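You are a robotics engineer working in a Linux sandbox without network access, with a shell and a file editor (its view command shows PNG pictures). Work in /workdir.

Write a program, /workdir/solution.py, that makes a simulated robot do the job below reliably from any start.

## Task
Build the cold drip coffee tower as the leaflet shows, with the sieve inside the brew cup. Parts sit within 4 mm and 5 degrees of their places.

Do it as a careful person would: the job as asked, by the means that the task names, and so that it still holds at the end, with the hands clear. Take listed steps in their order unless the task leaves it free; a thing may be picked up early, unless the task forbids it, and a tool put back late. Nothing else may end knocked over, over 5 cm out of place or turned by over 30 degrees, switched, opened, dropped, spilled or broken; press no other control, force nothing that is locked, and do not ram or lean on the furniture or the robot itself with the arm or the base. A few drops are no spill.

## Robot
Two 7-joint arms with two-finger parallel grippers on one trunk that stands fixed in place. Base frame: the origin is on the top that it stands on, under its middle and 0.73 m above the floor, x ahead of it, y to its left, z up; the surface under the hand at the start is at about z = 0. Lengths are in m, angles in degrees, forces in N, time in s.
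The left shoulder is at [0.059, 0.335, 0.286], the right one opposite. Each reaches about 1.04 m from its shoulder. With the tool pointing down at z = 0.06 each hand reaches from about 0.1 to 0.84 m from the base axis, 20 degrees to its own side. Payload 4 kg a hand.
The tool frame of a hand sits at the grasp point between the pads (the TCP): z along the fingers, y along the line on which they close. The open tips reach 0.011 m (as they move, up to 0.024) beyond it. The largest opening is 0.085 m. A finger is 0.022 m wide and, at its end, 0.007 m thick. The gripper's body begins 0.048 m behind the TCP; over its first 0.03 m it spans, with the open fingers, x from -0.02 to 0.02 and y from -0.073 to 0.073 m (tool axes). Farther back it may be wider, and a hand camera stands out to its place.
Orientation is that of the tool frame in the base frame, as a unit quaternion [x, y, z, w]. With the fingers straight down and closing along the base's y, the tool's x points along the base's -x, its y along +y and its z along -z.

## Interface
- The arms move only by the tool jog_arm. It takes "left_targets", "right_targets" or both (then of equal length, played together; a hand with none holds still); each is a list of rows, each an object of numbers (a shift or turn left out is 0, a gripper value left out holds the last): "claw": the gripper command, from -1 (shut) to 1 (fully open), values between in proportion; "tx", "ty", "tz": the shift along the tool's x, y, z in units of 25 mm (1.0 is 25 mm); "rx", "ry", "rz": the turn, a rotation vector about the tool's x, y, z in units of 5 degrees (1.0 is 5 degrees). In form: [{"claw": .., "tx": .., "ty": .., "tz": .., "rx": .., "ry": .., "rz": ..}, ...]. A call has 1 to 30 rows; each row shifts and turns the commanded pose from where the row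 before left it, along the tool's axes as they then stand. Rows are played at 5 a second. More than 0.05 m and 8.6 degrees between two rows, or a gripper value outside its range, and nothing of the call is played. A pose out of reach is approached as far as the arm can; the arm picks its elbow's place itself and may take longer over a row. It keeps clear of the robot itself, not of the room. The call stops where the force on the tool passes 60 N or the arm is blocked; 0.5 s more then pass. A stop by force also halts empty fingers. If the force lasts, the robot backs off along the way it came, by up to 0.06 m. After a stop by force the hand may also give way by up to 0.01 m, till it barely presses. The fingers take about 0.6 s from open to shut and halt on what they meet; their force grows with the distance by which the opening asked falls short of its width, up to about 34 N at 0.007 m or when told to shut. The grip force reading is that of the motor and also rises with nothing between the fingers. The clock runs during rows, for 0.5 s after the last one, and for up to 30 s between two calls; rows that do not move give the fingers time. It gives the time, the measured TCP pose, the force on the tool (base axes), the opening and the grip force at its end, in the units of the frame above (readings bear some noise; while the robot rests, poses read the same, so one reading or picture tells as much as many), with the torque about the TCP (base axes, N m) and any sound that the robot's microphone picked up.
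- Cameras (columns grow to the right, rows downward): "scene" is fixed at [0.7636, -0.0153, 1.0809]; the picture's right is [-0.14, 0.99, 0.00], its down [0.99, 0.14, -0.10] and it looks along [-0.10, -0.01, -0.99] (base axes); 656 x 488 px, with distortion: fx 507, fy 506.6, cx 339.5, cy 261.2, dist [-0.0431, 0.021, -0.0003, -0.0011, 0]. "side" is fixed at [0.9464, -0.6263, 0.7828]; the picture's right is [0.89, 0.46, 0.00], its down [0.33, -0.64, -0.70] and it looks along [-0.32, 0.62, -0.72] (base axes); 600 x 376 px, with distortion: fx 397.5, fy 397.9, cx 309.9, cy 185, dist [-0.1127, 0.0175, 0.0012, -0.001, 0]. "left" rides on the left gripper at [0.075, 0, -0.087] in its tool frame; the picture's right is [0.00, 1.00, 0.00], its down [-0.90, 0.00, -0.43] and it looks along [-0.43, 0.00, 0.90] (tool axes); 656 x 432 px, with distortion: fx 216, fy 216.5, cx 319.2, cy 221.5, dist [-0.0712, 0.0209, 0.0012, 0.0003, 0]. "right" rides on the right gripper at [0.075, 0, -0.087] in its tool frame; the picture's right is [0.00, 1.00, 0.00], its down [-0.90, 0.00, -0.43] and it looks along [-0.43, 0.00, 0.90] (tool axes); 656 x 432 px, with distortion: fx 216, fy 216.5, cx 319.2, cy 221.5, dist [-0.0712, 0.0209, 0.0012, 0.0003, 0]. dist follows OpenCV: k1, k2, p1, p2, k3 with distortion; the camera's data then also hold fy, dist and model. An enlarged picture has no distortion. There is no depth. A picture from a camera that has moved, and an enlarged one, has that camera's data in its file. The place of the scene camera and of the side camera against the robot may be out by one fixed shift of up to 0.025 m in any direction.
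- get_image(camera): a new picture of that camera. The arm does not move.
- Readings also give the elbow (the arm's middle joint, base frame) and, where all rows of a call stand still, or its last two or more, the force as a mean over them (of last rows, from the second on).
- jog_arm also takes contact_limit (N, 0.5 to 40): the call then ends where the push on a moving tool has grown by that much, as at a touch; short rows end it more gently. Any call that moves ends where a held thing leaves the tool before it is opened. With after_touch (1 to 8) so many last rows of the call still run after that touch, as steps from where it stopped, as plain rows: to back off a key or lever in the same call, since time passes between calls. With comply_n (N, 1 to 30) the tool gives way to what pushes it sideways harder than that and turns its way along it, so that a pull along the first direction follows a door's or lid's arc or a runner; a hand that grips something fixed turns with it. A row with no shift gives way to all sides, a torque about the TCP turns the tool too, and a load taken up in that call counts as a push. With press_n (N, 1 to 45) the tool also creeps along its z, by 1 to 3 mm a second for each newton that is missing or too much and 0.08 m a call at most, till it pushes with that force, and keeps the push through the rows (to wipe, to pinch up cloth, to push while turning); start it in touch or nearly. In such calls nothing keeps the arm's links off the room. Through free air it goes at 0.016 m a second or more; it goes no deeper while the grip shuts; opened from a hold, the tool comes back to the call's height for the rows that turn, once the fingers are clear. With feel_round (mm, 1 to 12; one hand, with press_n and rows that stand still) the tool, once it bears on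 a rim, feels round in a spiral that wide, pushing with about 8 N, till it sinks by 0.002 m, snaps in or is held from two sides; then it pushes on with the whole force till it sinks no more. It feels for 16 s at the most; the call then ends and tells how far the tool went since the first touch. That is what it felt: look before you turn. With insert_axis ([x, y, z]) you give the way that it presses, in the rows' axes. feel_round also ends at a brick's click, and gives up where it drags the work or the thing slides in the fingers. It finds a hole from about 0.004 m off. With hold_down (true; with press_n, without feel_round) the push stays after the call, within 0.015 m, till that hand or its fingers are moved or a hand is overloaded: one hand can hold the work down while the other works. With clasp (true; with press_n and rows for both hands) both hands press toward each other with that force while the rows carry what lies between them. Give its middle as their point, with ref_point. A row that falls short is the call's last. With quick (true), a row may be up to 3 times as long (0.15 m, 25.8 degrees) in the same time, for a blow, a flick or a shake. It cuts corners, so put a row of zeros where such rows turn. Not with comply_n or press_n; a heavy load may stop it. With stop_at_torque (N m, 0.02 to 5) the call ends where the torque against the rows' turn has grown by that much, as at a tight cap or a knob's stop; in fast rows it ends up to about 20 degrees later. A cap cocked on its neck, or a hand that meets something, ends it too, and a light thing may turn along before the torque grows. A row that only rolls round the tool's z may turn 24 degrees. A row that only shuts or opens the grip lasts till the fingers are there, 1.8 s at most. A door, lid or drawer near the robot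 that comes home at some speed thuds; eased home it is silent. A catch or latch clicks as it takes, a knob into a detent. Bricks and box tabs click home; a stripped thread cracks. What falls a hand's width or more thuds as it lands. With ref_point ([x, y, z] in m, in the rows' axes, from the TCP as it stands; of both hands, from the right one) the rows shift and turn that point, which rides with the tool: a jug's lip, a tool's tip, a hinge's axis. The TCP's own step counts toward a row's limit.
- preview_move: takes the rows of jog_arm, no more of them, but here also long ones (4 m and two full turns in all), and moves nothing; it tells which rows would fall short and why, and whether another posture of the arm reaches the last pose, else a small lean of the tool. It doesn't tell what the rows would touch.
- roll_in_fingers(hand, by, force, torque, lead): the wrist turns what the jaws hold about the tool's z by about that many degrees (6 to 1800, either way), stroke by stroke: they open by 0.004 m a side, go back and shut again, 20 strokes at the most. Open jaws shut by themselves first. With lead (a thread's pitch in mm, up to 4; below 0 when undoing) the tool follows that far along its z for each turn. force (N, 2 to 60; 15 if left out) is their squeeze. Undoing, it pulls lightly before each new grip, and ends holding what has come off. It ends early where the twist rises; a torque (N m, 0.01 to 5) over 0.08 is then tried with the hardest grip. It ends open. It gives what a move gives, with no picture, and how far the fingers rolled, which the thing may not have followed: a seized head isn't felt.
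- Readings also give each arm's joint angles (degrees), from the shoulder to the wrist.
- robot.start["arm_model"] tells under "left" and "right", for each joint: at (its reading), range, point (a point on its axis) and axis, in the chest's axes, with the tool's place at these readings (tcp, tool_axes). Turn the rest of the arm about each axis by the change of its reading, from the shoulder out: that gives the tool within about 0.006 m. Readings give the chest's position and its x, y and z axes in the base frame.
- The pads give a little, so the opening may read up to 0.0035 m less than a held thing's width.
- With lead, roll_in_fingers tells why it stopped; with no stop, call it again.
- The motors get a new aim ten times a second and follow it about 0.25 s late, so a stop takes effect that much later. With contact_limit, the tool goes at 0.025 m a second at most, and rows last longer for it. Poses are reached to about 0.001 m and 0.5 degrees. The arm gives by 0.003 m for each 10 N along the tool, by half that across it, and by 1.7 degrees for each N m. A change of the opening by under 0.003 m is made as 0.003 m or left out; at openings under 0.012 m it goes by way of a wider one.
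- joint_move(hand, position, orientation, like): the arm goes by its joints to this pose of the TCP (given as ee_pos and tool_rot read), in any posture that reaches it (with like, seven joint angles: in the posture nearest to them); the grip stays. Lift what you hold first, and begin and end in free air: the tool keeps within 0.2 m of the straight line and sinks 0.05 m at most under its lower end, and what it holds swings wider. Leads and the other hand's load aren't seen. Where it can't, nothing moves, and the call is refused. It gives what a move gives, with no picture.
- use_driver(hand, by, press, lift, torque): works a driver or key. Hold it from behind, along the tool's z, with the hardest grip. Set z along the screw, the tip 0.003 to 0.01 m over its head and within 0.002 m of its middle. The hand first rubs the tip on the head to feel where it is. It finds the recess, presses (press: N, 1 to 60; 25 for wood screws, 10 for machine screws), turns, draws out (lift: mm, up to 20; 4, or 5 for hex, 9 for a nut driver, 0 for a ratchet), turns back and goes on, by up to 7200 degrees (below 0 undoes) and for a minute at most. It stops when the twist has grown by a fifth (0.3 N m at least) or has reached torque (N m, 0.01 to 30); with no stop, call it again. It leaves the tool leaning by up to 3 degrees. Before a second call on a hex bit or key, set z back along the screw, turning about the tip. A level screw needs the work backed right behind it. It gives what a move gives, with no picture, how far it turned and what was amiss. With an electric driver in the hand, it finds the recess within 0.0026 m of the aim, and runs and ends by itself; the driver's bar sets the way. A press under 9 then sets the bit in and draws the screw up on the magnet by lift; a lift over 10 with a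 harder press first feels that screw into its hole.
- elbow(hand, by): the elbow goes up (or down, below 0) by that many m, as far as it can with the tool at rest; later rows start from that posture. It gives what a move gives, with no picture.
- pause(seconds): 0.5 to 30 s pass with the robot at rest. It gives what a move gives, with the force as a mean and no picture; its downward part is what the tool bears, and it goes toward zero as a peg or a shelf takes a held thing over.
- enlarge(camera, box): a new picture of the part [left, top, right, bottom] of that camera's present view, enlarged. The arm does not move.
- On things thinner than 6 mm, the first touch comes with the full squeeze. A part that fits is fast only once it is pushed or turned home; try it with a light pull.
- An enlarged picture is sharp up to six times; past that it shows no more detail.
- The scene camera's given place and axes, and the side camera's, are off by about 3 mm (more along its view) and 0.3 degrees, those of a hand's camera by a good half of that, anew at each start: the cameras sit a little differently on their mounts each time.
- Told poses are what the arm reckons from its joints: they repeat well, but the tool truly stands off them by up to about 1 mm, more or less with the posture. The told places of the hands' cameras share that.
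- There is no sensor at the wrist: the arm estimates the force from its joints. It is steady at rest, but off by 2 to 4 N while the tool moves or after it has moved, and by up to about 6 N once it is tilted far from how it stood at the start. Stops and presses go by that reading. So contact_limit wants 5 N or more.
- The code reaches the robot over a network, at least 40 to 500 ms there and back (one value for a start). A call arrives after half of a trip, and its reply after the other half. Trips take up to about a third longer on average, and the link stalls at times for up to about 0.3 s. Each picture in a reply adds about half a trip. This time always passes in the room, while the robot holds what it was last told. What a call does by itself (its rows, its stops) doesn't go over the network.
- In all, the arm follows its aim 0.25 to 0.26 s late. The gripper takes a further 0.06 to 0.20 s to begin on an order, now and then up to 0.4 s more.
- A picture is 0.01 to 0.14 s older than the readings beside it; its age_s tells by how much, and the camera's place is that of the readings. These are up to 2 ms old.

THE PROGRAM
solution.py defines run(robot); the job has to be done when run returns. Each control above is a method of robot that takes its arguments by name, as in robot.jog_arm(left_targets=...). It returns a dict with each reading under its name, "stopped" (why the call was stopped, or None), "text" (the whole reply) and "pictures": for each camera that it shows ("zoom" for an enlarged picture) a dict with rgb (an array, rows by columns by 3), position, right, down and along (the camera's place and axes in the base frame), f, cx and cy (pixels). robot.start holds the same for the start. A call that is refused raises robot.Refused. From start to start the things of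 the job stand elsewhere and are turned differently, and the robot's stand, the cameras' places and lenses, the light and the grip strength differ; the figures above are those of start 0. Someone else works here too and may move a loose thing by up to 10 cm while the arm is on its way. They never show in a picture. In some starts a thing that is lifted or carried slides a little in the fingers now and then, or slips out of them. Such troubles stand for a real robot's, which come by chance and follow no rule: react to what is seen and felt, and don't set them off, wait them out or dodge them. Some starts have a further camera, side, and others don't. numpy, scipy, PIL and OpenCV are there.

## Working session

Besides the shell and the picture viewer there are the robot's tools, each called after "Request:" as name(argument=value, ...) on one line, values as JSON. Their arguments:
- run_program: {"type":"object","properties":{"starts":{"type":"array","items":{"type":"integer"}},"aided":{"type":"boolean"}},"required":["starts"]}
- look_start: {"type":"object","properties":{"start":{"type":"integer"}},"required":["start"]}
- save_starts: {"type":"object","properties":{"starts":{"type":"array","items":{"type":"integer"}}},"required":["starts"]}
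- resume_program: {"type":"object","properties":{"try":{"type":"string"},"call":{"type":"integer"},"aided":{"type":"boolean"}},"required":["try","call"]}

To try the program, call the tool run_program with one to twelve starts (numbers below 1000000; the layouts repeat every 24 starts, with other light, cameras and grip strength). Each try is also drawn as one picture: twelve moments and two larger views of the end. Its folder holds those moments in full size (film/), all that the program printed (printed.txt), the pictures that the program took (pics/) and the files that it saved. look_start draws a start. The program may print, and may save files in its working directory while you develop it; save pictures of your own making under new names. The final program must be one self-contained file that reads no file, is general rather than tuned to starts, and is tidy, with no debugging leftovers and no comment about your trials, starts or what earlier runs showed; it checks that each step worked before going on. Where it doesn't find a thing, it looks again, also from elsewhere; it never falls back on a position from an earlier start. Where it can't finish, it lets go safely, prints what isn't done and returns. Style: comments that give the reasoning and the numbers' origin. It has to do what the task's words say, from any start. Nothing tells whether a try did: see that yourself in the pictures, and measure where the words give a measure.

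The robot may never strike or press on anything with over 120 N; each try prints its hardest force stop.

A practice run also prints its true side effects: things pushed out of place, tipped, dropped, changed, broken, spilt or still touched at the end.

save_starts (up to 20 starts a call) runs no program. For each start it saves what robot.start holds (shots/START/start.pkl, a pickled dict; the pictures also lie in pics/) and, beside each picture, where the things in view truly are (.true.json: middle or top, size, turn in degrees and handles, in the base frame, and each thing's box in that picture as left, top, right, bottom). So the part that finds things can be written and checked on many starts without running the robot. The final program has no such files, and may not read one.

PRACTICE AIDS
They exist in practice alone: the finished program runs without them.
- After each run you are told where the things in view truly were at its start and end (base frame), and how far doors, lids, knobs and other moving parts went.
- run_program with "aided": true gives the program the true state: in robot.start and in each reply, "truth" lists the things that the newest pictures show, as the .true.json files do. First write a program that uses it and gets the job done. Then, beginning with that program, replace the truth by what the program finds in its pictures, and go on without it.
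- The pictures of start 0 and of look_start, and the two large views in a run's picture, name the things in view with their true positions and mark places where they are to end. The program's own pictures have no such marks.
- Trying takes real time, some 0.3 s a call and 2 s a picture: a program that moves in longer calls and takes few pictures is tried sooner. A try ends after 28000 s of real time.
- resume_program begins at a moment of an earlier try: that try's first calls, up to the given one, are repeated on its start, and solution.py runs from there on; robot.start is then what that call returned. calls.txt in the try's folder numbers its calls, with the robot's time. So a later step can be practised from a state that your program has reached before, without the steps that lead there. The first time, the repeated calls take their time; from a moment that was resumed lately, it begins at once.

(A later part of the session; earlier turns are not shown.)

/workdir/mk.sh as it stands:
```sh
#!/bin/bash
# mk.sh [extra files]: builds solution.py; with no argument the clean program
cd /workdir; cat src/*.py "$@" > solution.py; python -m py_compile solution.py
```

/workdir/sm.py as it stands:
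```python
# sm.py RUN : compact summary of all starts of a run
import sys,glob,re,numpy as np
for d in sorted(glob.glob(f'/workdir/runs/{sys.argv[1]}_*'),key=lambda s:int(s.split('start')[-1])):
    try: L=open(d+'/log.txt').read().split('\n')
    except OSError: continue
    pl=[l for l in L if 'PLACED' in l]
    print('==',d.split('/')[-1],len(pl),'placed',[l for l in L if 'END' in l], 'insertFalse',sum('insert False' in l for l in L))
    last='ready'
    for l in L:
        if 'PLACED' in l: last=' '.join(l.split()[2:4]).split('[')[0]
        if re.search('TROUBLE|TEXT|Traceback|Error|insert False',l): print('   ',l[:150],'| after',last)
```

Request:
run_program(starts=[243,245,246,249,247,263], aided=true)

```text
start 243: the program ran to its end; ended at 1162 s after 782 calls; force stops 0; side effects: none; picture: runs/037_start243/film.png
truly, at the start (base frame, m): long post middle [0.695, -0.275, 0.085], turned 90.0 degrees; short post middle [0.695, 0.225, 0.058], turned 90.0 degrees; long post middle [0.695, -0.335, 0.085], turned 90.0 degrees; short post middle [0.695, 0.285, 0.058], turned 90.0 degrees; long post middle [0.695, -0.395, 0.085], turned 90.0 degrees; short post middle [0.695, 0.345, 0.058], turned 90.0 degrees; wooden ring middle [0.525, -0.345, 0.023], turned 90.0 degrees; wooden ring middle [0.525, 0.295, 0.023], turned 90.0 degrees; small carafe middle [0.495, -0.181, 0.049], turned 92.0 degrees; steel brew cup middle [0.634, -0.208, 0.038], turned -109.0 degrees; coffee sieve middle [0.726, -0.068, 0.03], turned 25.0 degrees; white drip dish middle [0.63, 0.141, 0.019], turned -179.0 degrees; blue water reservoir middle [0.517, 0.137, 0.061], turned -143.0 degrees; reservoir lid middle [0.72, 0.111, 0.018], turned 121.0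 degrees; brass valve rod middle [0.704, 0.026, 0.057], turned 90.0 degrees; coffee tower leaflet middle [0.234, -0.182, 0.133], turned 93.0 degrees
truly, at the end (base frame, m): long post middle [0.49, -0.025, 0.09], turned 112.0 degrees; short post middle [0.49, -0.026, 0.202], turned 68.0 degrees; long post middle [0.58, -0.077, 0.09], turned 143.0 degrees; short post middle [0.579, 0.027, 0.202], turned 90.0 degrees; long post middle [0.58, 0.027, 0.09], turned 128.0 degrees; short post middle [0.58, -0.077, 0.202], turned 82.0 degrees; wooden ring middle [0.55, -0.025, 0.148], turned 90.0 degrees; wooden ring middle [0.55, -0.025, 0.242], turned 90.0 degrees; small carafe middle [0.549, -0.024, 0.069], turned 104.0 degrees; steel brew cup middle [0.55, -0.025, 0.15], turned -86.0 degrees; coffee sieve middle [0.55, -0.024, 0.146], turned 34.0 degrees; white drip dish middle [0.55, -0.025, 0.184], turned 165.0 degrees; blue water reservoir middle [0.549, -0.025, 0.269], turned 150.0 degrees; reservoir lid middle [0.549, -0.024, 0.324], turned 126.0 degrees; brass valve rod middle [0.549, -0.025, 0.302], turned 113.0 degrees
Trouble: the carafe has just been moved.
The tower is built.

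start 245: the program ran to its end; ended at 1107 s after 756 calls; force stops 0; side effects: none; picture: runs/037_start245/film.png
truly, at the start (base frame, m): long post middle [0.695, -0.175, 0.085], turned 90.0 degrees; short post middle [0.695, 0.325, 0.058], turned 90.0 degrees; long post middle [0.695, -0.235, 0.085], turned 90.0 degrees; short post middle [0.695, 0.385, 0.058], turned 90.0 degrees; long post middle [0.695, -0.295, 0.085], turned 90.0 degrees; short post middle [0.695, 0.445, 0.058], turned 90.0 degrees; wooden ring middle [0.525, -0.245, 0.023], turned 90.0 degrees; wooden ring middle [0.525, 0.395, 0.023], turned 90.0 degrees; small carafe middle [0.48, -0.09, 0.049], turned 90.0 degrees; steel brew cup middle [0.615, -0.06, 0.038], turned 109.0 degrees; coffee sieve middle [0.706, 0.018, 0.03], turned -42.0 degrees; white drip dish middle [0.585, 0.267, 0.019], turned -169.0 degrees; blue water reservoir middle [0.483, 0.203, 0.061], turned -97.0 degrees; reservoir lid middle [0.721, 0.243, 0.018], turned 116.0 degrees; brass valve rod middle [0.704, 0.126, 0.057], turned 90.0 degrees; coffee tower leaflet middle [0.24, -0.052, 0.133], turned 90.0 degrees
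truly, at the end (base frame, m): long post middle [0.58, 0.127, 0.09], turned 120.0 degrees; short post middle [0.58, 0.024, 0.202], turned 30.0 degrees; long post middle [0.58, 0.023, 0.09], turned 83.0 degrees; short post middle [0.581, 0.128, 0.202], turned 38.0 degrees; long post middle [0.49, 0.075, 0.09], turned 120.0 degrees; short post middle [0.49, 0.075, 0.202], turned 59.0 degrees; wooden ring middle [0.55, 0.076, 0.242], turned -30.0 degrees; wooden ring middle [0.55, 0.075, 0.148], turned -29.0 degrees; small carafe middle [0.55, 0.075, 0.069], turned 97.0 degrees; steel brew cup middle [0.55, 0.075, 0.15], turned 86.0 degrees; coffee sieve middle [0.55, 0.074, 0.146], turned -41.0 degrees; white drip dish middle [0.55, 0.075, 0.184], turned 169.0 degrees; blue water reservoir middle [0.55, 0.076, 0.269], turned -143.0 degrees; reservoir lid middle [0.55, 0.077, 0.324], turned 100.0 degrees; brass valve rod middle [0.55, 0.076, 0.302], turned 120.0 degrees
The tower is built.

start 246: the program ran to its end; ended at 1189 s after 747 calls; force stops 0; side effects: none; picture: runs/037_start246/film.png
truly, at the start (base frame, m): long post middle [0.695, -0.275, 0.085], turned 90.0 degrees; short post middle [0.695, 0.225, 0.058], turned 90.0 degrees; long post middle [0.695, -0.335, 0.085], turned 90.0 degrees; short post middle [0.695, 0.285, 0.058], turned 90.0 degrees; long post middle [0.695, -0.395, 0.085], turned 90.0 degrees; short post middle [0.695, 0.345, 0.058], turned 90.0 degrees; wooden ring middle [0.525, -0.345, 0.023], turned 90.0 degrees; wooden ring middle [0.525, 0.295, 0.023], turned 90.0 degrees; small carafe middle [0.478, -0.215, 0.049], turned -158.0 degrees; steel brew cup middle [0.59, -0.19, 0.038], turned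 90.0 degrees; coffee sieve middle [0.702, -0.107, 0.03], turned -83.0 degrees; white drip dish middle [0.585, 0.151, 0.019], turned -155.0 degrees; blue water reservoir middle [0.483, 0.101, 0.06], turned 14.0 degrees; reservoir lid middle [0.683, 0.113, 0.018], turned 1.0 degrees; brass valve rod middle [0.704, 0.026, 0.057], turned 90.0 degrees; tower base middle [0.55, -0.025, 0.021], turned 90.0 degrees
truly, at the end (base frame, m): long post middle [0.58, 0.027, 0.09], turned 113.0 degrees; short post middle [0.579, -0.077, 0.202], turned 22.0 degrees; long post middle [0.579, -0.077, 0.09], turned 83.0 degrees; short post middle [0.489, -0.025, 0.202], turned 60.0 degrees; long post middle [0.49, -0.025, 0.09], turned 128.0 degrees; short post middle [0.58, 0.027, 0.202], turned 90.0 degrees; wooden ring middle [0.55, -0.025, 0.148], turned 90.0 degrees; wooden ring middle [0.55, -0.025, 0.242], turned 90.0 degrees; small carafe middle [0.55, -0.025, 0.069], turned -143.0 degrees; steel brew cup middle [0.55, -0.025, 0.15], turned 105.0 degrees; coffee sieve middle [0.549, -0.025, 0.146], turned -70.0 degrees; white drip dish middle [0.55, -0.024, 0.184], turned -171.0 degrees; blue water reservoir middle [0.55, -0.024, 0.269], turned -40.0 degrees; reservoir lid middle [0.549, -0.024, 0.324], turned 16.0 degrees; brass valve rod middle [0.549, -0.024, 0.302], turned 120.0 degrees
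The tower is built.

start 249: the program ran to its end; ended at 1426 s after 813 calls; force stops 0; side effects: none; picture: runs/037_start249/film.png
truly, at the start (base frame, m): long post middle [0.695, -0.275, 0.085], turned 90.0 degrees; short post middle [0.695, 0.225, 0.058], turned 90.0 degrees; long post middle [0.695, -0.335, 0.085], turned 90.0 degrees; short post middle [0.695, 0.285, 0.058], turned 90.0 degrees; long post middle [0.695, -0.395, 0.085], turned 90.0 degrees; short post middle [0.695, 0.345, 0.058], turned 90.0 degrees; wooden ring middle [0.525, -0.345, 0.023], turned 90.0 degrees; wooden ring middle [0.525, 0.295, 0.023], turned 90.0 degrees; small carafe middle [0.493, -0.178, 0.049], turned 178.0 degrees; steel brew cup middle [0.59, -0.19, 0.038], turned 90.0 degrees; coffee sieve middle [0.692, -0.199, 0.03], turned 132.0 degrees; white drip dish middle [0.623, 0.147, 0.019], turned 175.0 degrees; blue water reservoir middle [0.546, 0.122, 0.06], turned 7.0 degrees; reservoir lid middle [0.702, -0.057, 0.018], turned -141.0 degrees; brass valve rod middle [0.704, 0.026, 0.057], turned 90.0 degrees; coffee tower leaflet middle [0.268, -0.199, 0.133], turned 97.0 degrees
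truly, at the end (base frame, m): long post middle [0.58, 0.027, 0.09], turned 120.0 degrees; short post middle [0.58, 0.026, 0.202], turned 30.0 degrees; long post middle [0.58, -0.077, 0.09], turned 142.0 degrees; short post middle [0.49, -0.025, 0.202], turned 60.0 degrees; long post middle [0.49, -0.025, 0.09], turned 128.0 degrees; short post middle [0.58, -0.077, 0.202], turned 86.0 degrees; wooden ring middle [0.55, -0.025, 0.242], turned -30.0 degrees; wooden ring middle [0.55, -0.025, 0.148], turned -30.0 degrees; small carafe middle [0.55, -0.025, 0.069], turned -167.0 degrees; steel brew cup middle [0.55, -0.025, 0.15], turned 105.0 degrees; coffee sieve middle [0.549, -0.026, 0.146], turned 154.0 degrees; white drip dish middle [0.55, -0.026, 0.184], turned -176.0 degrees; blue water reservoir middle [0.55, -0.025, 0.269], turned -60.0 degrees; reservoir lid middle [0.549, -0.025, 0.324], turned 166.0 degrees; brass valve rod middle [0.55, -0.026, 0.302], turned 113.0 degrees; coffee tower leaflet middle [0.268, -0.199, 0.133], turned 97.0 degrees
Trouble: the hand met something on its way to the dish.
Trouble: the ring slipped out of the fingers.
The tower is built.

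start 247: the program ran to its end; ended at 1112 s after 726 calls; force stops 0; side effects: none; picture: runs/037_start247/film.png
truly, at the start (base frame, m): long post middle [0.695, -0.175, 0.085], turned 90.0 degrees; short post middle [0.695, 0.325, 0.058], turned 90.0 degrees; long post middle [0.695, -0.235, 0.085], turned 90.0 degrees; short post middle [0.695, 0.385, 0.058], turned 90.0 degrees; long post middle [0.695, -0.295, 0.085], turned 90.0 degrees; short post middle [0.695, 0.445, 0.058], turned 90.0 degrees; wooden ring middle [0.525, -0.245, 0.023], turned 90.0 degrees; wooden ring middle [0.525, 0.395, 0.023], turned 90.0 degrees; small carafe middle [0.479, -0.061, 0.049], turned -162.0 degrees; steel brew cup middle [0.59, -0.09, 0.038], turned 90.0 degrees; coffee sieve middle [0.675, 0.182, 0.03], turned 92.0 degrees; white drip dish middle [0.581, 0.207, 0.019], turned -169.0 degrees; blue water reservoir middle [0.48, 0.24, 0.061], turned 90.0 degrees; reservoir lid middle [0.703, 0.042, 0.018], turned 88.0 degrees; brass valve rod middle [0.704, 0.126, 0.057], turned 90.0 degrees; tower base middle [0.55, 0.075, 0.021], turned 90.0 degrees
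truly, at the end (base frame, m): long post middle [0.49, 0.075, 0.09], turned 112.0 degrees; short post middle [0.49, 0.075, 0.202], turned 68.0 degrees; long post middle [0.58, 0.023, 0.09], turned 83.0 degrees; short post middle [0.58, 0.127, 0.202], turned 38.0 degrees; long post middle [0.58, 0.127, 0.09], turned 135.0 degrees; short post middle [0.58, 0.023, 0.202], turned 23.0 degrees; wooden ring middle [0.55, 0.075, 0.242], turned -30.0 degrees; wooden ring middle [0.55, 0.075, 0.148], turned -30.0 degrees; small carafe middle [0.55, 0.075, 0.069], turned -155.0 degrees; steel brew cup middle [0.55, 0.074, 0.15], turned 112.0 degrees; coffee sieve middle [0.55, 0.075, 0.146], turned 82.0 degrees; white drip dish middle [0.55, 0.074, 0.184], turned -162.0 degrees; blue water reservoir middle [0.55, 0.075, 0.269], turned 30.0 degrees; reservoir lid middle [0.55, 0.075, 0.324], turned 36.0 degrees; brass valve rod middle [0.55, 0.074, 0.302], turned 120.0 degrees
The tower is built.

start 263: the program ran to its end; ended at 1126 s after 714 calls; force stops 0; side effects: none; picture: runs/037_start263/film.png
truly, at the start (base frame, m): long post middle [0.695, -0.275, 0.085], turned 90.0 degrees; short post middle [0.695, 0.225, 0.058], turned 90.0 degrees; long post middle [0.695, -0.335, 0.085], turned 90.0 degrees; short post middle [0.695, 0.285, 0.058], turned 90.0 degrees; long post middle [0.695, -0.395, 0.085], turned 90.0 degrees; short post middle [0.695, 0.345, 0.058], turned 90.0 degrees; wooden ring middle [0.525, -0.345, 0.023], turned 90.0 degrees; wooden ring middle [0.525, 0.295, 0.023], turned 90.0 degrees; small carafe middle [0.471, -0.169, 0.049], turned 143.0 degrees; steel brew cup middle [0.564, -0.193, 0.038], turned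 4.0 degrees; coffee sieve middle [0.692, -0.129, 0.03], turned -36.0 degrees; white drip dish middle [0.576, 0.134, 0.019], turned 62.0 degrees; blue water reservoir middle [0.48, 0.14, 0.061], turned 90.0 degrees; reservoir lid middle [0.735, 0.139, 0.018], turned -84.0 degrees; brass valve rod middle [0.704, 0.026, 0.057], turned 90.0 degrees; coffee tower leaflet middle [0.257, -0.146, 0.133], turned 99.0 degrees
truly, at the end (base frame, m): long post middle [0.58, -0.077, 0.09], turned 75.0 degrees; short post middle [0.58, -0.077, 0.202], turned 22.0 degrees; long post middle [0.58, 0.027, 0.09], turned 150.0 degrees; short post middle [0.579, 0.027, 0.202], turned 37.0 degrees; long post middle [0.49, -0.025, 0.09], turned 120.0 degrees; short post middle [0.49, -0.025, 0.202], turned 52.0 degrees; wooden ring middle [0.55, -0.025, 0.148], turned 90.0 degrees; wooden ring middle [0.55, -0.025, 0.242], turned -150.0 degrees; small carafe middle [0.55, -0.026, 0.069], turned 136.0 degrees; steel brew cup middle [0.549, -0.025, 0.15], turned 25.0 degrees; coffee sieve middle [0.551, -0.026, 0.146], turned -32.0 degrees; white drip dish middle [0.549, -0.026, 0.184], turned 70.0 degrees; blue water reservoir middle [0.55, -0.025, 0.269], turned 22.0 degrees; reservoir lid middle [0.549, -0.025, 0.324], turned -130.0 degrees; brass valve rod middle [0.549, -0.025, 0.302], turned 105.0 degrees
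Trouble: the cup has just been moved.
The tower is built.
```

```bash
cd /workdir; python sm.py 037 | cut -c1-170; cd runs/037_start249; n=$(grep -n "met something" log.txt | head -1 | cut -d: -f1); sed -n "$((n-9)),$((n+14))p" log.txt | cut -c1-210; grep -H -E "gather|CHOOSE.*reservoir" ../037_*/log.txt | cut -c1-150
```

```text
== 037_start243 15 placed ['1162.1 END real 1511 rss 444 MB'] insertFalse 0
      15.4 TEXT UNWIND right [120.4, -31.8, 73.0, 100.3, 30.3, 89.8, 129.9] [-27.1, 13.2, 1.1, 85.2, -0.2, 81.6, 58.3] [ 0.42 -0.52  0.34] time_s: 15.4 | after ready
     156.7 TROUBLE the carafe has just been moved | after ready
== 037_start245 15 placed ['1106.5 END real 1407 rss 454 MB'] insertFalse 0
== 037_start246 15 placed ['1188.5 END real 1474 rss 452 MB'] insertFalse 0
== 037_start247 15 placed ['1112.3 END real 1390 rss 449 MB'] insertFalse 0
== 037_start249 15 placed ['1426.2 END real 1677 rss 439 MB'] insertFalse 0
     700.1 TROUBLE the hand met something on its way to the dish | after sieve 
    1046.4 TROUBLE the ring slipped out of the fingers | after short post
== 037_start263 15 placed ['1125.8 END real 1370 rss 439 MB'] insertFalse 0
     411.8 TROUBLE the cup has just been moved | after ring 
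 669.8 CHOOSE ('left', 'dish [621.6 146.    8.2] tilt 0.0', 'tilt 0', array([ 0.  ,  0.  , 30.33]), 'slack', 0.008, 'cost 1.62') 2.8s
 677.3   grip left 70.0 -> 70.0 0.0
 681.0     move left [0.55 0.15 0.17] err 2.6 mm 0.26 deg j [16 37 -7 82  5 62 -2] pred [ 6 62 -3] strain 0.00
 687.1   locate d050 dish [623.5 146.5   8.4] tilt 0.4 moved [1.87 0.6  0.19] 0.4deg agr [0.9  0.92] shifts [0. 0. 0.] [0. 0. 0.] 0.2s
 687.1   inspected dish [623.5 146.5   8.4] tilt 0.4 0.89
 687.1   confirm - [('reservoir', 0.36), ('short post', 0.72), ('short post', 0.69), ('rod', 0.03)]  []
 693.2   locate d051 dish [623.3 146.5   8.9] tilt 0.4 moved [-0.2  -0.04  0.5 ] 0.0deg agr [0.93] shifts [0. 0. 0.] 0.0s
 697.3   feel left left 4.8 F [ 2.  -0.7  2.2] j [14 54 -6 73  5 54  1] stopped in row 12 (left hand): the force on the tool changed by as much as was asked; the commanded pose now lies on the row's line, as fa
 697.3       TRUTH white drip dish [591.  89.  22.] tilt 10
 700.1 TROUBLE the hand met something on its way to the dish
 700.1 SNAP s0401_survey.pkl
 704.0   confirm d052 [('ring', 0.77), ('reservoir', 0.61), ('dish', 0.03), ('lid', 0.71), ('short post', 0.75), ('short post', 0.73), ('short post', 0.72), ('rod', 0.59)] ABSENT ['dish']
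 704.0 FIND d053 dish 7.3s scene changes 2099
 704.0       dish [589.7  85.5   9.1] tilt 0.0 0.64 credit [1.]
 704.0       dish [588.1  86.3  30.9] tilt 180.0 0.61 credit [1.]
 704.0       dish [612.9  64.3  35.2] tilt 90.0 0.59 credit [1.]
 704.0       dish [583.3  85.6  19.8] tilt 31.2 0.59 credit [1.]
 704.0       dish [589.7  86.3  25.3] tilt 10.6 0.58 credit [1.]
 720.2     ELBOW left 13 -> 5 tool moved 0.6 mm 0.00 deg dt 1.6 
 722.6   locate d054 dish [589.9  87.4   8.2] tilt 0.2 moved [ 0.21  1.92 -0.94] 0.2deg agr [0.78 0.87] shifts [0. 0. 0.] [0. 0. 0.] 0.2s
 722.6   inspected dish [589.9  87.4   8.2] tilt 0.2 0.83
 722.6   VERIFY True dish [589.9  87.4   8.2] tilt 0.2
 722.6 CHOOSE ('left', 'dish [589.9  87.4   8.2] tilt 0.2', 'tilt 15', array([-1.38,  0.  , 30.15]), 'slack', 0.008, 'cost 2.28') 2.1s
 726.5   grip left 70.0 -> 70.0 0.1
../037_start243/log.txt:  71.6 gather 8.9s missing [] stand stand [480.7 138.4   7.2] tilt 0.0
../037_start243/log.txt:  88.3 CHOOSE ('left', 'reservoir [520.  134.2   7.2] tilt 0.0', 'tilt 0', array([ 0.  ,  0.  , 93.02]), 'slack', 0.008, 'cost
../037_start243/log.txt: 923.5 CHOOSE ('left', 'reservoir [479.7 137.    8.2] tilt 0.0', 'tilt 15', array([ 1.04,  0.  , 91.38]), 'slack', 0.008, 'cos
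../037_start245/log.txt:  68.0 gather 9.0s missing [] stand stand [481.3 239.1   7.6] tilt 0.0
../037_start245/log.txt:  84.3 CHOOSE ('left', 'reservoir [484.4 201.2   7.6] tilt 0.0', 'tilt 0', array([ 0.  ,  0.  , 93.02]), 'slack', 0.008, 'cost
../037_start245/log.txt: 882.9 CHOOSE ('left', 'reservoir [481.8 239.2   8.6] tilt 0.0', 'tilt 8', array([ 0.56,  0.  , 92.98]), 'slack', 0.008, 'cost
../037_start246/log.txt:  72.8 gather 9.1s missing [] stand stand [480.1 139.9   7.6] tilt 0.0
../037_start246/log.txt:  91.0 CHOOSE ('left', 'reservoir [483.7 100.2   7.5] tilt 0.0', 'tilt 0', array([ 0.  ,  0.  , 93.02]), 'slack', 0.008, 'cost
../037_start246/log.txt: 942.9 CHOOSE ('left', 'reservoir [479.6 139.4   8.5] tilt 0.0', 'tilt 15', array([ 1.04,  0.  , 91.38]), 'slack', 0.008, 'cos
../037_start247/log.txt:  70.4 gather 8.8s missing [] stand None
../037_start247/log.txt: 860.0 CHOOSE ('left', 'reservoir [481.1 238.7   9. ] tilt 0.0', 'tilt 8', array([ 0.56,  0.  , 92.98]), 'slack', 0.008, 'cost
../037_start249/log.txt:  80.6 gather 9.1s missing [] stand stand [480.2 138.4   8.2] tilt 0.0
../037_start249/log.txt: 101.2 CHOOSE ('left', 'reservoir [546.1 119.8   8.2] tilt 0.0', 'tilt 0', array([ 0.  ,  0.  , 93.02]), 'slack', 0.008, 'cost
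../037_start249/log.txt:1140.4 CHOOSE ('left', 'reservoir [481.1 137.1   9.2] tilt 0.0', 'tilt 15', array([ 1.04,  0.  , 91.38]), 'slack', 0.008, 'cos
../037_start263/log.txt:  71.7 gather 8.9s missing [] stand None
../037_start263/log.txt: 878.3 CHOOSE ('left', 'reservoir [480.7 135.9   7.7] tilt 0.0', 'tilt 15', array([ 1.04,  0.  , 91.38]), 'slack', 0.008, 'cos
```

```bash
cd /workdir; ./mk.sh; cp solution.py old/final_b.py; rm -rf old/src_037; cp -r src old/src_037; wc -l solution.py; grep -n -E "open\(|pickle|truth|TODO|start [0-9]" solution.py; python -m pyflakes solution.py 2>&1 | head
```

```text
2035 solution.py
python3.13: No module named pyflakes
```

Request:
run_program(starts=[264,265,266,267,268,269])

```text
start 264: the program ran to its end; ended at 1434 s after 756 calls; force stops 0; side effects: none; picture: runs/038_start264/film.png
truly, at the start (base frame, m): long post middle [0.695, -0.275, 0.085], turned 90.0 degrees; short post middle [0.695, 0.225, 0.058], turned 90.0 degrees; long post middle [0.695, -0.335, 0.085], turned 90.0 degrees; short post middle [0.695, 0.285, 0.058], turned 90.0 degrees; long post middle [0.695, -0.395, 0.085], turned 90.0 degrees; short post middle [0.695, 0.345, 0.058], turned 90.0 degrees; wooden ring middle [0.525, -0.345, 0.023], turned 90.0 degrees; wooden ring middle [0.525, 0.295, 0.023], turned 90.0 degrees; small carafe middle [0.498, -0.217, 0.049], turned 110.0 degrees; steel brew cup middle [0.59, -0.19, 0.038], turned 90.0 degrees; coffee sieve middle [0.675, -0.218, 0.03], turned -175.0 degrees; white drip dish middle [0.616, 0.116, 0.019], turned -119.0 degrees; blue water reservoir middle [0.567, 0.088, 0.041], turned 167.0 degrees; reservoir lid middle [0.719, 0.133, 0.018], turned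 -106.0 degrees; brass valve rod middle [0.704, 0.026, 0.057], turned 90.0 degrees; coffee tower leaflet middle [0.246, -0.155, 0.133], turned 95.0 degrees
truly, at the end (base frame, m): long post middle [0.58, 0.026, 0.09], turned 120.0 degrees; short post middle [0.58, -0.077, 0.202], turned 29.0 degrees; long post middle [0.58, -0.077, 0.09], turned 142.0 degrees; short post middle [0.489, -0.025, 0.202], turned 60.0 degrees; long post middle [0.49, -0.025, 0.09], turned 136.0 degrees; short post middle [0.58, 0.026, 0.202], turned 90.0 degrees; wooden ring middle [0.55, -0.025, 0.148], turned -150.0 degrees; wooden ring middle [0.55, -0.025, 0.242], turned 90.0 degrees; small carafe middle [0.55, -0.025, 0.069], turned 124.0 degrees; steel brew cup middle [0.55, -0.026, 0.15], turned 113.0 degrees; coffee sieve middle [0.55, -0.025, 0.146], turned -154.0 degrees; white drip dish middle [0.55, -0.026, 0.184], turned 158.0 degrees; blue water reservoir middle [0.55, -0.026, 0.269], turned -153.0 degrees; reservoir lid middle [0.551, -0.025, 0.324], turned -98.0 degrees; brass valve rod middle [0.551, -0.026, 0.302], turned 120.0 degrees
The tower is built.

start 265: the program ran to its end; ended at 1053 s after 698 calls; force stops 0; side effects: none; picture: runs/038_start265/film.png
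truly, at the start (base frame, m): long post middle [0.695, -0.175, 0.085], turned 90.0 degrees; short post middle [0.695, 0.325, 0.058], turned 90.0 degrees; long post middle [0.695, -0.235, 0.085], turned 90.0 degrees; short post middle [0.695, 0.385, 0.058], turned 90.0 degrees; long post middle [0.695, -0.295, 0.085], turned 90.0 degrees; short post middle [0.695, 0.445, 0.058], turned 90.0 degrees; wooden ring middle [0.525, -0.245, 0.023], turned 90.0 degrees; wooden ring middle [0.525, 0.395, 0.023], turned 90.0 degrees; small carafe middle [0.48, -0.09, 0.049], turned 90.0 degrees; steel brew cup middle [0.579, -0.115, 0.038], turned 107.0 degrees; coffee sieve middle [0.734, 0.023, 0.03], turned 29.0 degrees; white drip dish middle [0.584, 0.213, 0.019], turned 15.0 degrees; blue water reservoir middle [0.48, 0.24, 0.061], turned 90.0 degrees; reservoir lid middle [0.725, 0.26, 0.018], turned -142.0 degrees; brass valve rod middle [0.704, 0.126, 0.057], turned 90.0 degrees; coffee tower leaflet middle [0.233, -0.049, 0.133], turned 98.0 degrees
truly, at the end (base frame, m): long post middle [0.58, 0.023, 0.09], turned 83.0 degrees; short post middle [0.58, 0.127, 0.202], turned 104.0 degrees; long post middle [0.58, 0.127, 0.09], turned 158.0 degrees; short post middle [0.49, 0.075, 0.202], turned 60.0 degrees; long post middle [0.49, 0.075, 0.09], turned 135.0 degrees; short post middle [0.58, 0.024, 0.202], turned 15.0 degrees; wooden ring middle [0.55, 0.075, 0.242], turned -30.0 degrees; wooden ring middle [0.551, 0.076, 0.148], turned -30.0 degrees; small carafe middle [0.55, 0.076, 0.069], turned 105.0 degrees; steel brew cup middle [0.55, 0.075, 0.15], turned 121.0 degrees; coffee sieve middle [0.549, 0.074, 0.146], turned 38.0 degrees; white drip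 dish middle [0.55, 0.075, 0.184], turned 29.0 degrees; blue water reservoir middle [0.55, 0.075, 0.269], turned 29.0 degrees; reservoir lid middle [0.55, 0.075, 0.324], turned -164.0 degrees; brass valve rod middle [0.549, 0.075, 0.302], turned 119.0 degrees
The tower is built.

start 266: the program ran to its end; ended at 1227 s after 737 calls; force stops 0; side effects: none; picture: runs/038_start266/film.png
truly, at the start (base frame, m): long post middle [0.695, -0.275, 0.085], turned 90.0 degrees; short post middle [0.695, 0.225, 0.058], turned 90.0 degrees; long post middle [0.695, -0.335, 0.085], turned 90.0 degrees; short post middle [0.695, 0.285, 0.058], turned 90.0 degrees; long post middle [0.695, -0.395, 0.085], turned 90.0 degrees; short post middle [0.695, 0.345, 0.058], turned 90.0 degrees; wooden ring middle [0.525, -0.345, 0.023], turned 90.0 degrees; wooden ring middle [0.525, 0.295, 0.023], turned 90.0 degrees; small carafe middle [0.488, -0.211, 0.049], turned -97.0 degrees; steel brew cup middle [0.59, -0.19, 0.038], turned 90.0 degrees; coffee sieve middle [0.663, -0.195, 0.03], turned 110.0 degrees; white drip dish middle [0.59, 0.14, 0.019], turned 90.0 degrees; blue water reservoir middle [0.48, 0.14, 0.061], turned 90.0 degrees; reservoir lid middle [0.721, 0.108, 0.018], turned 110.0 degrees; brass valve rod middle [0.704, 0.026, 0.057], turned 90.0 degrees; coffee tower leaflet middle [0.253, -0.243, 0.133], turned 87.0 degrees
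truly, at the end (base frame, m): long post middle [0.58, -0.077, 0.09], turned 144.0 degrees; short post middle [0.58, -0.077, 0.202], turned 22.0 degrees; long post middle [0.49, -0.025, 0.09], turned 120.0 degrees; short post middle [0.49, -0.025, 0.202], turned 60.0 degrees; long post middle [0.579, 0.027, 0.09], turned 97.0 degrees; short post middle [0.579, 0.027, 0.202], turned 90.0 degrees; wooden ring middle [0.55, -0.025, 0.148], turned 91.0 degrees; wooden ring middle [0.55, -0.025, 0.242], turned 90.0 degrees; small carafe middle [0.55, -0.025, 0.069], turned -91.0 degrees; steel brew cup middle [0.55, -0.025, 0.15], turned 105.0 degrees; coffee sieve middle [0.55, -0.025, 0.146], turned 132.0 degrees; white drip dish middle [0.549, -0.025, 0.184], turned 68.0 degrees; blue water reservoir middle [0.549, -0.025, 0.269], turned 22.0 degrees; reservoir lid middle [0.55, -0.025, 0.324], turned 117.0 degrees; brass valve rod middle [0.549, -0.025, 0.302], turned 113.0 degrees; coffee tower leaflet middle [0.253, -0.243, 0.133], turned 87.0 degrees
Trouble: the carafe has just been moved.
The tower is built.

start 267: the program ran to its end; ended at 1309 s after 772 calls; force stops 0; side effects: none; picture: runs/038_start267/film.png
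truly, at the start (base frame, m): long post middle [0.695, -0.275, 0.085], turned 90.0 degrees; short post middle [0.695, 0.225, 0.058], turned 90.0 degrees; long post middle [0.695, -0.335, 0.085], turned 90.0 degrees; short post middle [0.695, 0.285, 0.058], turned 90.0 degrees; long post middle [0.695, -0.395, 0.085], turned 90.0 degrees; short post middle [0.695, 0.345, 0.058], turned 90.0 degrees; wooden ring middle [0.525, -0.345, 0.023], turned 90.0 degrees; wooden ring middle [0.525, 0.295, 0.023], turned 90.0 degrees; small carafe middle [0.495, -0.181, 0.049], turned 92.0 degrees; steel brew cup middle [0.634, -0.208, 0.038], turned -109.0 degrees; coffee sieve middle [0.726, -0.068, 0.03], turned 25.0 degrees; white drip dish middle [0.63, 0.141, 0.019], turned -179.0 degrees; blue water reservoir middle [0.517, 0.137, 0.061], turned -143.0 degrees; reservoir lid middle [0.72, 0.111, 0.018], turned 121.0 degrees; brass valve rod middle [0.704, 0.026, 0.057], turned 90.0 degrees; tower base middle [0.55, -0.025, 0.021], turned 90.0 degrees
truly, at the end (base frame, m): long post middle [0.579, 0.027, 0.09], turned 120.0 degrees; short post middle [0.58, -0.077, 0.202], turned 29.0 degrees; long post middle [0.58, -0.077, 0.09], turned 83.0 degrees; short post middle [0.49, -0.025, 0.202], turned 60.0 degrees; long post middle [0.49, -0.025, 0.09], turned 128.0 degrees; short post middle [0.58, 0.027, 0.202], turned 98.0 degrees; wooden ring middle [0.55, -0.025, 0.148], turned 90.0 degrees; wooden ring middle [0.55, -0.025, 0.242], turned 90.0 degrees; small carafe middle [0.551, -0.026, 0.069], turned 106.0 degrees; steel brew cup middle [0.55, -0.025, 0.15], turned -94.0 degrees; coffee sieve middle [0.55, -0.026, 0.146], turned 21.0 degrees; white drip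 dish middle [0.55, -0.024, 0.184], turned 158.0 degrees; blue water reservoir middle [0.55, -0.024, 0.269], turned 149.0 degrees; reservoir lid middle [0.55, -0.024, 0.324], turned 127.0 degrees; brass valve rod middle [0.55, -0.024, 0.302], turned 112.0 degrees
Trouble: the carafe has just been moved.
The tower is built.

start 268: the program ran to its end; ended at 1520 s after 745 calls; force stops 0; side effects: none; picture: runs/038_start268/film.png
truly, at the start (base frame, m): long post middle [0.695, -0.175, 0.085], turned 90.0 degrees; short post middle [0.695, 0.325, 0.058], turned 90.0 degrees; long post middle [0.695, -0.235, 0.085], turned 90.0 degrees; short post middle [0.695, 0.385, 0.058], turned 90.0 degrees; long post middle [0.695, -0.295, 0.085], turned 90.0 degrees; short post middle [0.695, 0.445, 0.058], turned 90.0 degrees; wooden ring middle [0.525, -0.245, 0.023], turned 90.0 degrees; wooden ring middle [0.525, 0.395, 0.023], turned 90.0 degrees; small carafe middle [0.488, -0.105, 0.049], turned 33.0 degrees; steel brew cup middle [0.614, -0.06, 0.038], turned 17.0 degrees; coffee sieve middle [0.695, -0.075, 0.03], turned 90.0 degrees; white drip dish middle [0.59, 0.24, 0.019], turned 90.0 degrees; blue water reservoir middle [0.502, 0.167, 0.047], turned 51.0 degrees; reservoir lid middle [0.701, 0.003, 0.018], turned -173.0 degrees; brass valve rod middle [0.704, 0.126, 0.057], turned 90.0 degrees; coffee tower leaflet middle [0.182, 0.006, 0.133], turned 87.0 degrees
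truly, at the end (base frame, m): long post middle [0.579, 0.127, 0.09], turned 120.0 degrees; short post middle [0.58, 0.024, 0.202], turned 37.0 degrees; long post middle [0.58, 0.023, 0.09], turned 75.0 degrees; short post middle [0.579, 0.127, 0.202], turned 38.0 degrees; long post middle [0.49, 0.075, 0.09], turned 128.0 degrees; short post middle [0.49, 0.075, 0.202], turned 52.0 degrees; wooden ring middle [0.55, 0.075, 0.242], turned -30.0 degrees; wooden ring middle [0.55, 0.075, 0.148], turned -30.0 degrees; small carafe middle [0.55, 0.075, 0.069], turned 47.0 degrees; steel brew cup middle [0.55, 0.076, 0.15], turned -7.0 degrees; coffee sieve middle [0.55, 0.075, 0.146], turned 116.0 degrees; white drip dish middle [0.55, 0.076, 0.184], turned 68.0 degrees; blue water reservoir middle [0.549, 0.076, 0.269], turned 126.0 degrees; reservoir lid middle [0.55, 0.076, 0.324], turned 173.0 degrees; brass valve rod middle [0.55, 0.077, 0.302], turned 128.0 degrees
The tower is built.

start 269: the program ran to its end; ended at 1105 s after 759 calls; force stops 0; side effects: none; picture: runs/038_start269/film.png
truly, at the start (base frame, m): long post middle [0.695, -0.175, 0.085], turned 90.0 degrees; short post middle [0.695, 0.325, 0.058], turned 90.0 degrees; long post middle [0.695, -0.235, 0.085], turned 90.0 degrees; short post middle [0.695, 0.385, 0.058], turned 90.0 degrees; long post middle [0.695, -0.295, 0.085], turned 90.0 degrees; short post middle [0.695, 0.445, 0.058], turned 90.0 degrees; wooden ring middle [0.525, -0.245, 0.023], turned 90.0 degrees; wooden ring middle [0.525, 0.395, 0.023], turned 90.0 degrees; small carafe middle [0.48, -0.09, 0.049], turned 90.0 degrees; steel brew cup middle [0.615, -0.06, 0.038], turned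 109.0 degrees; coffee sieve middle [0.706, 0.018, 0.03], turned -42.0 degrees; white drip dish middle [0.585, 0.267, 0.019], turned -169.0 degrees; blue water reservoir middle [0.483, 0.203, 0.061], turned -97.0 degrees; reservoir lid middle [0.721, 0.243, 0.018], turned 116.0 degrees; brass valve rod middle [0.704, 0.126, 0.057], turned 90.0 degrees; coffee tower leaflet middle [0.24, -0.052, 0.133], turned 90.0 degrees
truly, at the end (base frame, m): long post middle [0.49, 0.075, 0.09], turned 110.0 degrees; short post middle [0.49, 0.075, 0.202], turned 68.0 degrees; long post middle [0.58, 0.023, 0.09], turned 83.0 degrees; short post middle [0.58, 0.127, 0.202], turned 38.0 degrees; long post middle [0.58, 0.127, 0.09], turned 137.0 degrees; short post middle [0.58, 0.023, 0.202], turned 23.0 degrees; wooden ring middle [0.55, 0.076, 0.242], turned -30.0 degrees; wooden ring middle [0.55, 0.075, 0.148], turned -30.0 degrees; small carafe middle [0.55, 0.075, 0.069], turned 105.0 degrees; steel brew cup middle [0.549, 0.075, 0.15], turned 85.0 degrees; coffee sieve middle [0.55, 0.076, 0.146], turned -38.0 degrees; white drip dish middle [0.55, 0.076, 0.184], turned 176.0 degrees; blue water reservoir middle [0.549, 0.076, 0.269], turned -135.0 degrees; reservoir lid middle [0.549, 0.076, 0.324], turned 102.0 degrees; brass valve rod middle [0.55, 0.076, 0.302], turned 129.0 degrees
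The tower is built.
```

Request:
run_program(starts=[270,271,272,273,274,275])

```text
start 270: the program ran to its end; ended at 1221 s after 785 calls; force stops 0; side effects: none; picture: runs/039_start270/film.png
truly, at the start (base frame, m): long post middle [0.695, -0.275, 0.085], turned 90.0 degrees; short post middle [0.695, 0.225, 0.058], turned 90.0 degrees; long post middle [0.695, -0.335, 0.085], turned 90.0 degrees; short post middle [0.695, 0.285, 0.058], turned 90.0 degrees; long post middle [0.695, -0.395, 0.085], turned 90.0 degrees; short post middle [0.695, 0.345, 0.058], turned 90.0 degrees; wooden ring middle [0.525, -0.345, 0.023], turned 90.0 degrees; wooden ring middle [0.525, 0.295, 0.023], turned 90.0 degrees; small carafe middle [0.478, -0.215, 0.049], turned -158.0 degrees; steel brew cup middle [0.59, -0.19, 0.038], turned 90.0 degrees; coffee sieve middle [0.702, -0.107, 0.03], turned -83.0 degrees; white drip dish middle [0.585, 0.151, 0.019], turned -155.0 degrees; blue water reservoir middle [0.483, 0.101, 0.06], turned 14.0 degrees; reservoir lid middle [0.683, 0.113, 0.018], turned 1.0 degrees; brass valve rod middle [0.704, 0.026, 0.057], turned 90.0 degrees; coffee tower leaflet middle [0.27, -0.13, 0.133], turned 92.0 degrees
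truly, at the end (base frame, m): long post middle [0.58, 0.027, 0.09], turned 110.0 degrees; short post middle [0.579, -0.077, 0.202], turned 29.0 degrees; long post middle [0.58, -0.077, 0.09], turned 149.0 degrees; short post middle [0.58, 0.027, 0.202], turned 34.0 degrees; long post middle [0.49, -0.025, 0.09], turned 121.0 degrees; short post middle [0.49, -0.025, 0.202], turned 63.0 degrees; wooden ring middle [0.55, -0.025, 0.148], turned 90.0 degrees; wooden ring middle [0.549, -0.025, 0.242], turned 90.0 degrees; small carafe middle [0.55, -0.025, 0.069], turned -144.0 degrees; steel brew cup middle [0.549, -0.025, 0.15], turned 105.0 degrees; coffee sieve middle [0.549, -0.024, 0.146], turned -70.0 degrees; white drip dish middle [0.549, -0.024, 0.184], turned -177.0 degrees; blue water reservoir middle [0.549, -0.024, 0.269], turned -43.0 degrees; reservoir lid middle [0.549, -0.024, 0.324], turned 24.0 degrees; brass valve rod middle [0.549, -0.025, 0.302], turned 112.0 degrees
Trouble: the short post slipped out of the fingers.
The tower is built.

start 271: the program ran to its end; ended at 1243 s after 708 calls; force stops 0; side effects: none; picture: runs/039_start271/film.png
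truly, at the start (base frame, m): long post middle [0.695, -0.175, 0.085], turned 90.0 degrees; short post middle [0.695, 0.325, 0.058], turned 90.0 degrees; long post middle [0.695, -0.235, 0.085], turned 90.0 degrees; short post middle [0.695, 0.385, 0.058], turned 90.0 degrees; long post middle [0.695, -0.295, 0.085], turned 90.0 degrees; short post middle [0.695, 0.445, 0.058], turned 90.0 degrees; wooden ring middle [0.525, -0.245, 0.023], turned 90.0 degrees; wooden ring middle [0.525, 0.395, 0.023], turned 90.0 degrees; small carafe middle [0.479, -0.061, 0.049], turned -162.0 degrees; steel brew cup middle [0.59, -0.09, 0.038], turned 90.0 degrees; coffee sieve middle [0.675, 0.182, 0.03], turned 92.0 degrees; white drip dish middle [0.581, 0.207, 0.019], turned -169.0 degrees; blue water reservoir middle [0.48, 0.24, 0.061], turned 90.0 degrees; reservoir lid middle [0.703, 0.042, 0.018], turned 88.0 degrees; brass valve rod middle [0.704, 0.126, 0.057], turned 90.0 degrees; coffee tower leaflet middle [0.216, -0.059, 0.133], turned 90.0 degrees
truly, at the end (base frame, m): long post middle [0.58, 0.127, 0.09], turned 120.0 degrees; short post middle [0.579, 0.023, 0.202], turned 30.0 degrees; long post middle [0.58, 0.023, 0.09], turned 75.0 degrees; short post middle [0.58, 0.127, 0.202], turned 38.0 degrees; long post middle [0.49, 0.075, 0.09], turned 127.0 degrees; short post middle [0.49, 0.075, 0.202], turned 60.0 degrees; wooden ring middle [0.55, 0.075, 0.242], turned -30.0 degrees; wooden ring middle [0.55, 0.075, 0.148], turned -30.0 degrees; small carafe middle [0.55, 0.075, 0.069], turned -154.0 degrees; steel brew cup middle [0.55, 0.075, 0.15], turned 113.0 degrees; coffee sieve middle [0.55, 0.074, 0.146], turned 73.0 degrees; white drip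 dish middle [0.55, 0.074, 0.184], turned -162.0 degrees; blue water reservoir middle [0.55, 0.075, 0.269], turned 30.0 degrees; reservoir lid middle [0.55, 0.075, 0.324], turned 42.0 degrees; brass valve rod middle [0.55, 0.076, 0.302], turned 127.0 degrees
The tower is built.

start 272: the program ran to its end; ended at 1193 s after 729 calls; force stops 0; side effects: none; picture: runs/039_start272/film.png
truly, at the start (base frame, m): long post middle [0.695, -0.275, 0.085], turned 90.0 degrees; short post middle [0.695, 0.225, 0.058], turned 90.0 degrees; long post middle [0.695, -0.335, 0.085], turned 90.0 degrees; short post middle [0.695, 0.285, 0.058], turned 90.0 degrees; long post middle [0.695, -0.395, 0.085], turned 90.0 degrees; short post middle [0.695, 0.345, 0.058], turned 90.0 degrees; wooden ring middle [0.525, -0.345, 0.023], turned 90.0 degrees; wooden ring middle [0.525, 0.295, 0.023], turned 90.0 degrees; small carafe middle [0.508, -0.217, 0.049], turned -93.0 degrees; steel brew cup middle [0.59, -0.19, 0.038], turned 90.0 degrees; coffee sieve middle [0.691, -0.086, 0.03], turned 92.0 degrees; white drip dish middle [0.625, 0.131, 0.019], turned 169.0 degrees; blue water reservoir middle [0.48, 0.14, 0.061], turned 90.0 degrees; reservoir lid middle [0.708, 0.147, 0.018], turned -101.0 degrees; brass valve rod middle [0.704, 0.026, 0.057], turned 90.0 degrees; coffee tower leaflet middle [0.278, -0.172, 0.133], turned 95.0 degrees
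truly, at the end (base frame, m): long post middle [0.58, 0.027, 0.09], turned 119.0 degrees; short post middle [0.579, -0.077, 0.202], turned 29.0 degrees; long post middle [0.579, -0.077, 0.09], turned 150.0 degrees; short post middle [0.58, 0.026, 0.202], turned 36.0 degrees; long post middle [0.49, -0.025, 0.09], turned 127.0 degrees; short post middle [0.49, -0.025, 0.202], turned 52.0 degrees; wooden ring middle [0.55, -0.025, 0.148], turned 90.0 degrees; wooden ring middle [0.55, -0.025, 0.242], turned -151.0 degrees; small carafe middle [0.549, -0.025, 0.069], turned -93.0 degrees; steel brew cup middle [0.55, -0.026, 0.15], turned 105.0 degrees; coffee sieve middle [0.549, -0.025, 0.146], turned 131.0 degrees; white drip dish middle [0.55, -0.025, 0.184], turned 155.0 degrees; blue water reservoir middle [0.549, -0.025, 0.269], turned 21.0 degrees; reservoir lid middle [0.549, -0.025, 0.324], turned -86.0 degrees; brass valve rod middle [0.548, -0.025, 0.302], turned 111.0 degrees
Trouble: the carafe slipped out of the fingers.
The tower is built.

start 273: the program ran to its end; ended at 1417 s after 758 calls; force stops 0; side effects: none; picture: runs/039_start273/film.png
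truly, at the start (base frame, m): long post middle [0.695, -0.275, 0.085], turned 90.0 degrees; short post middle [0.695, 0.225, 0.058], turned 90.0 degrees; long post middle [0.695, -0.335, 0.085], turned 90.0 degrees; short post middle [0.695, 0.285, 0.058], turned 90.0 degrees; long post middle [0.695, -0.395, 0.085], turned 90.0 degrees; short post middle [0.695, 0.345, 0.058], turned 90.0 degrees; wooden ring middle [0.525, -0.345, 0.023], turned 90.0 degrees; wooden ring middle [0.525, 0.295, 0.023], turned 90.0 degrees; small carafe middle [0.493, -0.178, 0.049], turned 178.0 degrees; steel brew cup middle [0.59, -0.19, 0.038], turned 90.0 degrees; coffee sieve middle [0.692, -0.199, 0.03], turned 132.0 degrees; white drip dish middle [0.623, 0.147, 0.019], turned 175.0 degrees; blue water reservoir middle [0.546, 0.122, 0.06], turned 7.0 degrees; reservoir lid middle [0.702, -0.057, 0.018], turned -141.0 degrees; brass valve rod middle [0.704, 0.026, 0.057], turned 90.0 degrees; coffee tower leaflet middle [0.268, -0.199, 0.133], turned 97.0 degrees
truly, at the end (base frame, m): long post middle [0.58, 0.027, 0.09], turned 112.0 degrees; short post middle [0.49, -0.026, 0.202], turned 69.0 degrees; long post middle [0.58, -0.077, 0.09], turned 83.0 degrees; short post middle [0.58, -0.076, 0.202], turned 106.0 degrees; long post middle [0.49, -0.025, 0.09], turned 128.0 degrees; short post middle [0.579, 0.028, 0.202], turned 60.0 degrees; wooden ring middle [0.55, -0.025, 0.148], turned 90.0 degrees; wooden ring middle [0.549, -0.025, 0.242], turned 91.0 degrees; small carafe middle [0.55, -0.025, 0.069], turned -166.0 degrees; steel brew cup middle [0.549, -0.024, 0.15], turned 105.0 degrees; coffee sieve middle [0.55, -0.024, 0.146], turned 155.0 degrees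; white drip dish middle [0.549, -0.024, 0.184], turned 153.0 degrees; blue water reservoir middle [0.549, -0.025, 0.269], turned -52.0 degrees; reservoir lid middle [0.549, -0.025, 0.324], turned 168.0 degrees; brass valve rod middle [0.55, -0.025, 0.302], turned 113.0 degrees; coffee tower leaflet middle [0.268, -0.199, 0.133], turned 97.0 degrees
The tower is built.

start 274: the program ran to its end; ended at 1347 s after 712 calls; force stops 0; side effects: none; picture: runs/039_start274/film.png
truly, at the start (base frame, m): long post middle [0.695, -0.275, 0.085], turned 90.0 degrees; short post middle [0.695, 0.225, 0.058], turned 90.0 degrees; long post middle [0.695, -0.335, 0.085], turned 90.0 degrees; short post middle [0.695, 0.285, 0.058], turned 90.0 degrees; long post middle [0.695, -0.395, 0.085], turned 90.0 degrees; short post middle [0.695, 0.345, 0.058], turned 90.0 degrees; wooden ring middle [0.525, -0.345, 0.023], turned 90.0 degrees; wooden ring middle [0.525, 0.295, 0.023], turned 90.0 degrees; small carafe middle [0.48, -0.19, 0.049], turned 90.0 degrees; steel brew cup middle [0.574, -0.165, 0.038], turned -128.0 degrees; coffee sieve middle [0.733, -0.073, 0.03], turned 124.0 degrees; white drip dish middle [0.563, 0.11, 0.019], turned -146.0 degrees; blue water reservoir middle [0.48, 0.14, 0.061], turned 90.0 degrees; reservoir lid middle [0.677, 0.155, 0.018], turned 104.0 degrees; brass valve rod middle [0.704, 0.026, 0.057], turned 90.0 degrees; coffee tower leaflet middle [0.257, -0.199, 0.133], turned 84.0 degrees
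truly, at the end (base frame, m): long post middle [0.58, -0.078, 0.09], turned 83.0 degrees; short post middle [0.58, -0.078, 0.202], turned 30.0 degrees; long post middle [0.58, 0.027, 0.09], turned 158.0 degrees; short post middle [0.579, 0.026, 0.202], turned 30.0 degrees; long post middle [0.49, -0.026, 0.09], turned 129.0 degrees; short post middle [0.49, -0.025, 0.202], turned 53.0 degrees; wooden ring middle [0.55, -0.026, 0.148], turned -149.0 degrees; wooden ring middle [0.55, -0.026, 0.242], turned -150.0 degrees; small carafe middle [0.549, -0.024, 0.069], turned 98.0 degrees; steel brew cup middle [0.55, -0.026, 0.15], turned -135.0 degrees; coffee sieve middle [0.55, -0.025, 0.146], turned 131.0 degrees; white drip dish middle [0.55, -0.027, 0.184], turned -117.0 degrees; blue water reservoir middle [0.549, -0.026, 0.269], turned 22.0 degrees; reservoir lid middle [0.549, -0.025, 0.324], turned 127.0 degrees; brass valve rod middle [0.549, -0.025, 0.302], turned 112.0 degrees; coffee tower leaflet middle [0.257, -0.199, 0.133], turned 84.0 degrees
The tower is built.

start 275: the program ran to its end; ended at 1336 s after 815 calls; force stops 0; side effects: none; picture: runs/039_start275/film.png
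truly, at the start (base frame, m): long post middle [0.695, -0.175, 0.085], turned 90.0 degrees; short post middle [0.695, 0.325, 0.058], turned 90.0 degrees; long post middle [0.695, -0.235, 0.085], turned 90.0 degrees; short post middle [0.695, 0.385, 0.058], turned 90.0 degrees; long post middle [0.695, -0.295, 0.085], turned 90.0 degrees; short post middle [0.695, 0.445, 0.058], turned 90.0 degrees; wooden ring middle [0.525, -0.245, 0.023], turned 90.0 degrees; wooden ring middle [0.525, 0.395, 0.023], turned 90.0 degrees; small carafe middle [0.484, -0.116, 0.049], turned -99.0 degrees; steel brew cup middle [0.617, -0.114, 0.038], turned 4.0 degrees; coffee sieve middle [0.712, -0.127, 0.03], turned -95.0 degrees; white drip dish middle [0.624, 0.231, 0.019], turned -168.0 degrees; blue water reservoir middle [0.578, 0.182, 0.037], turned -116.0 degrees; reservoir lid middle [0.71, 0.261, 0.018], turned 0.0 degrees; brass valve rod middle [0.704, 0.126, 0.057], turned 90.0 degrees; coffee tower leaflet middle [0.236, -0.038, 0.133], turned 76.0 degrees
truly, at the end (base frame, m): long post middle [0.58, 0.023, 0.09], turned 83.0 degrees; short post middle [0.581, 0.127, 0.202], turned 75.0 degrees; long post middle [0.58, 0.127, 0.09], turned 158.0 degrees; short post middle [0.58, 0.022, 0.202], turned 23.0 degrees; long post middle [0.49, 0.075, 0.09], turned 128.0 degrees; short post middle [0.49, 0.075, 0.202], turned 45.0 degrees; wooden ring middle [0.55, 0.075, 0.242], turned -30.0 degrees; wooden ring middle [0.55, 0.075, 0.148], turned -30.0 degrees; small carafe middle [0.55, 0.074, 0.069], turned -77.0 degrees; steel brew cup middle [0.551, 0.075, 0.15], turned -14.0 degrees; coffee sieve middle [0.55, 0.074, 0.146], turned -65.0 degrees; white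 drip dish middle [0.55, 0.075, 0.184], turned 169.0 degrees; blue water reservoir middle [0.549, 0.075, 0.269], turned 8.0 degrees; reservoir lid middle [0.55, 0.075, 0.324], turned -23.0 degrees; brass valve rod middle [0.55, 0.074, 0.302], turned 127.0 degrees
Trouble: the reservoir could not be taken as it lay.
Trouble: the cup has just been moved.
The tower is built.
```

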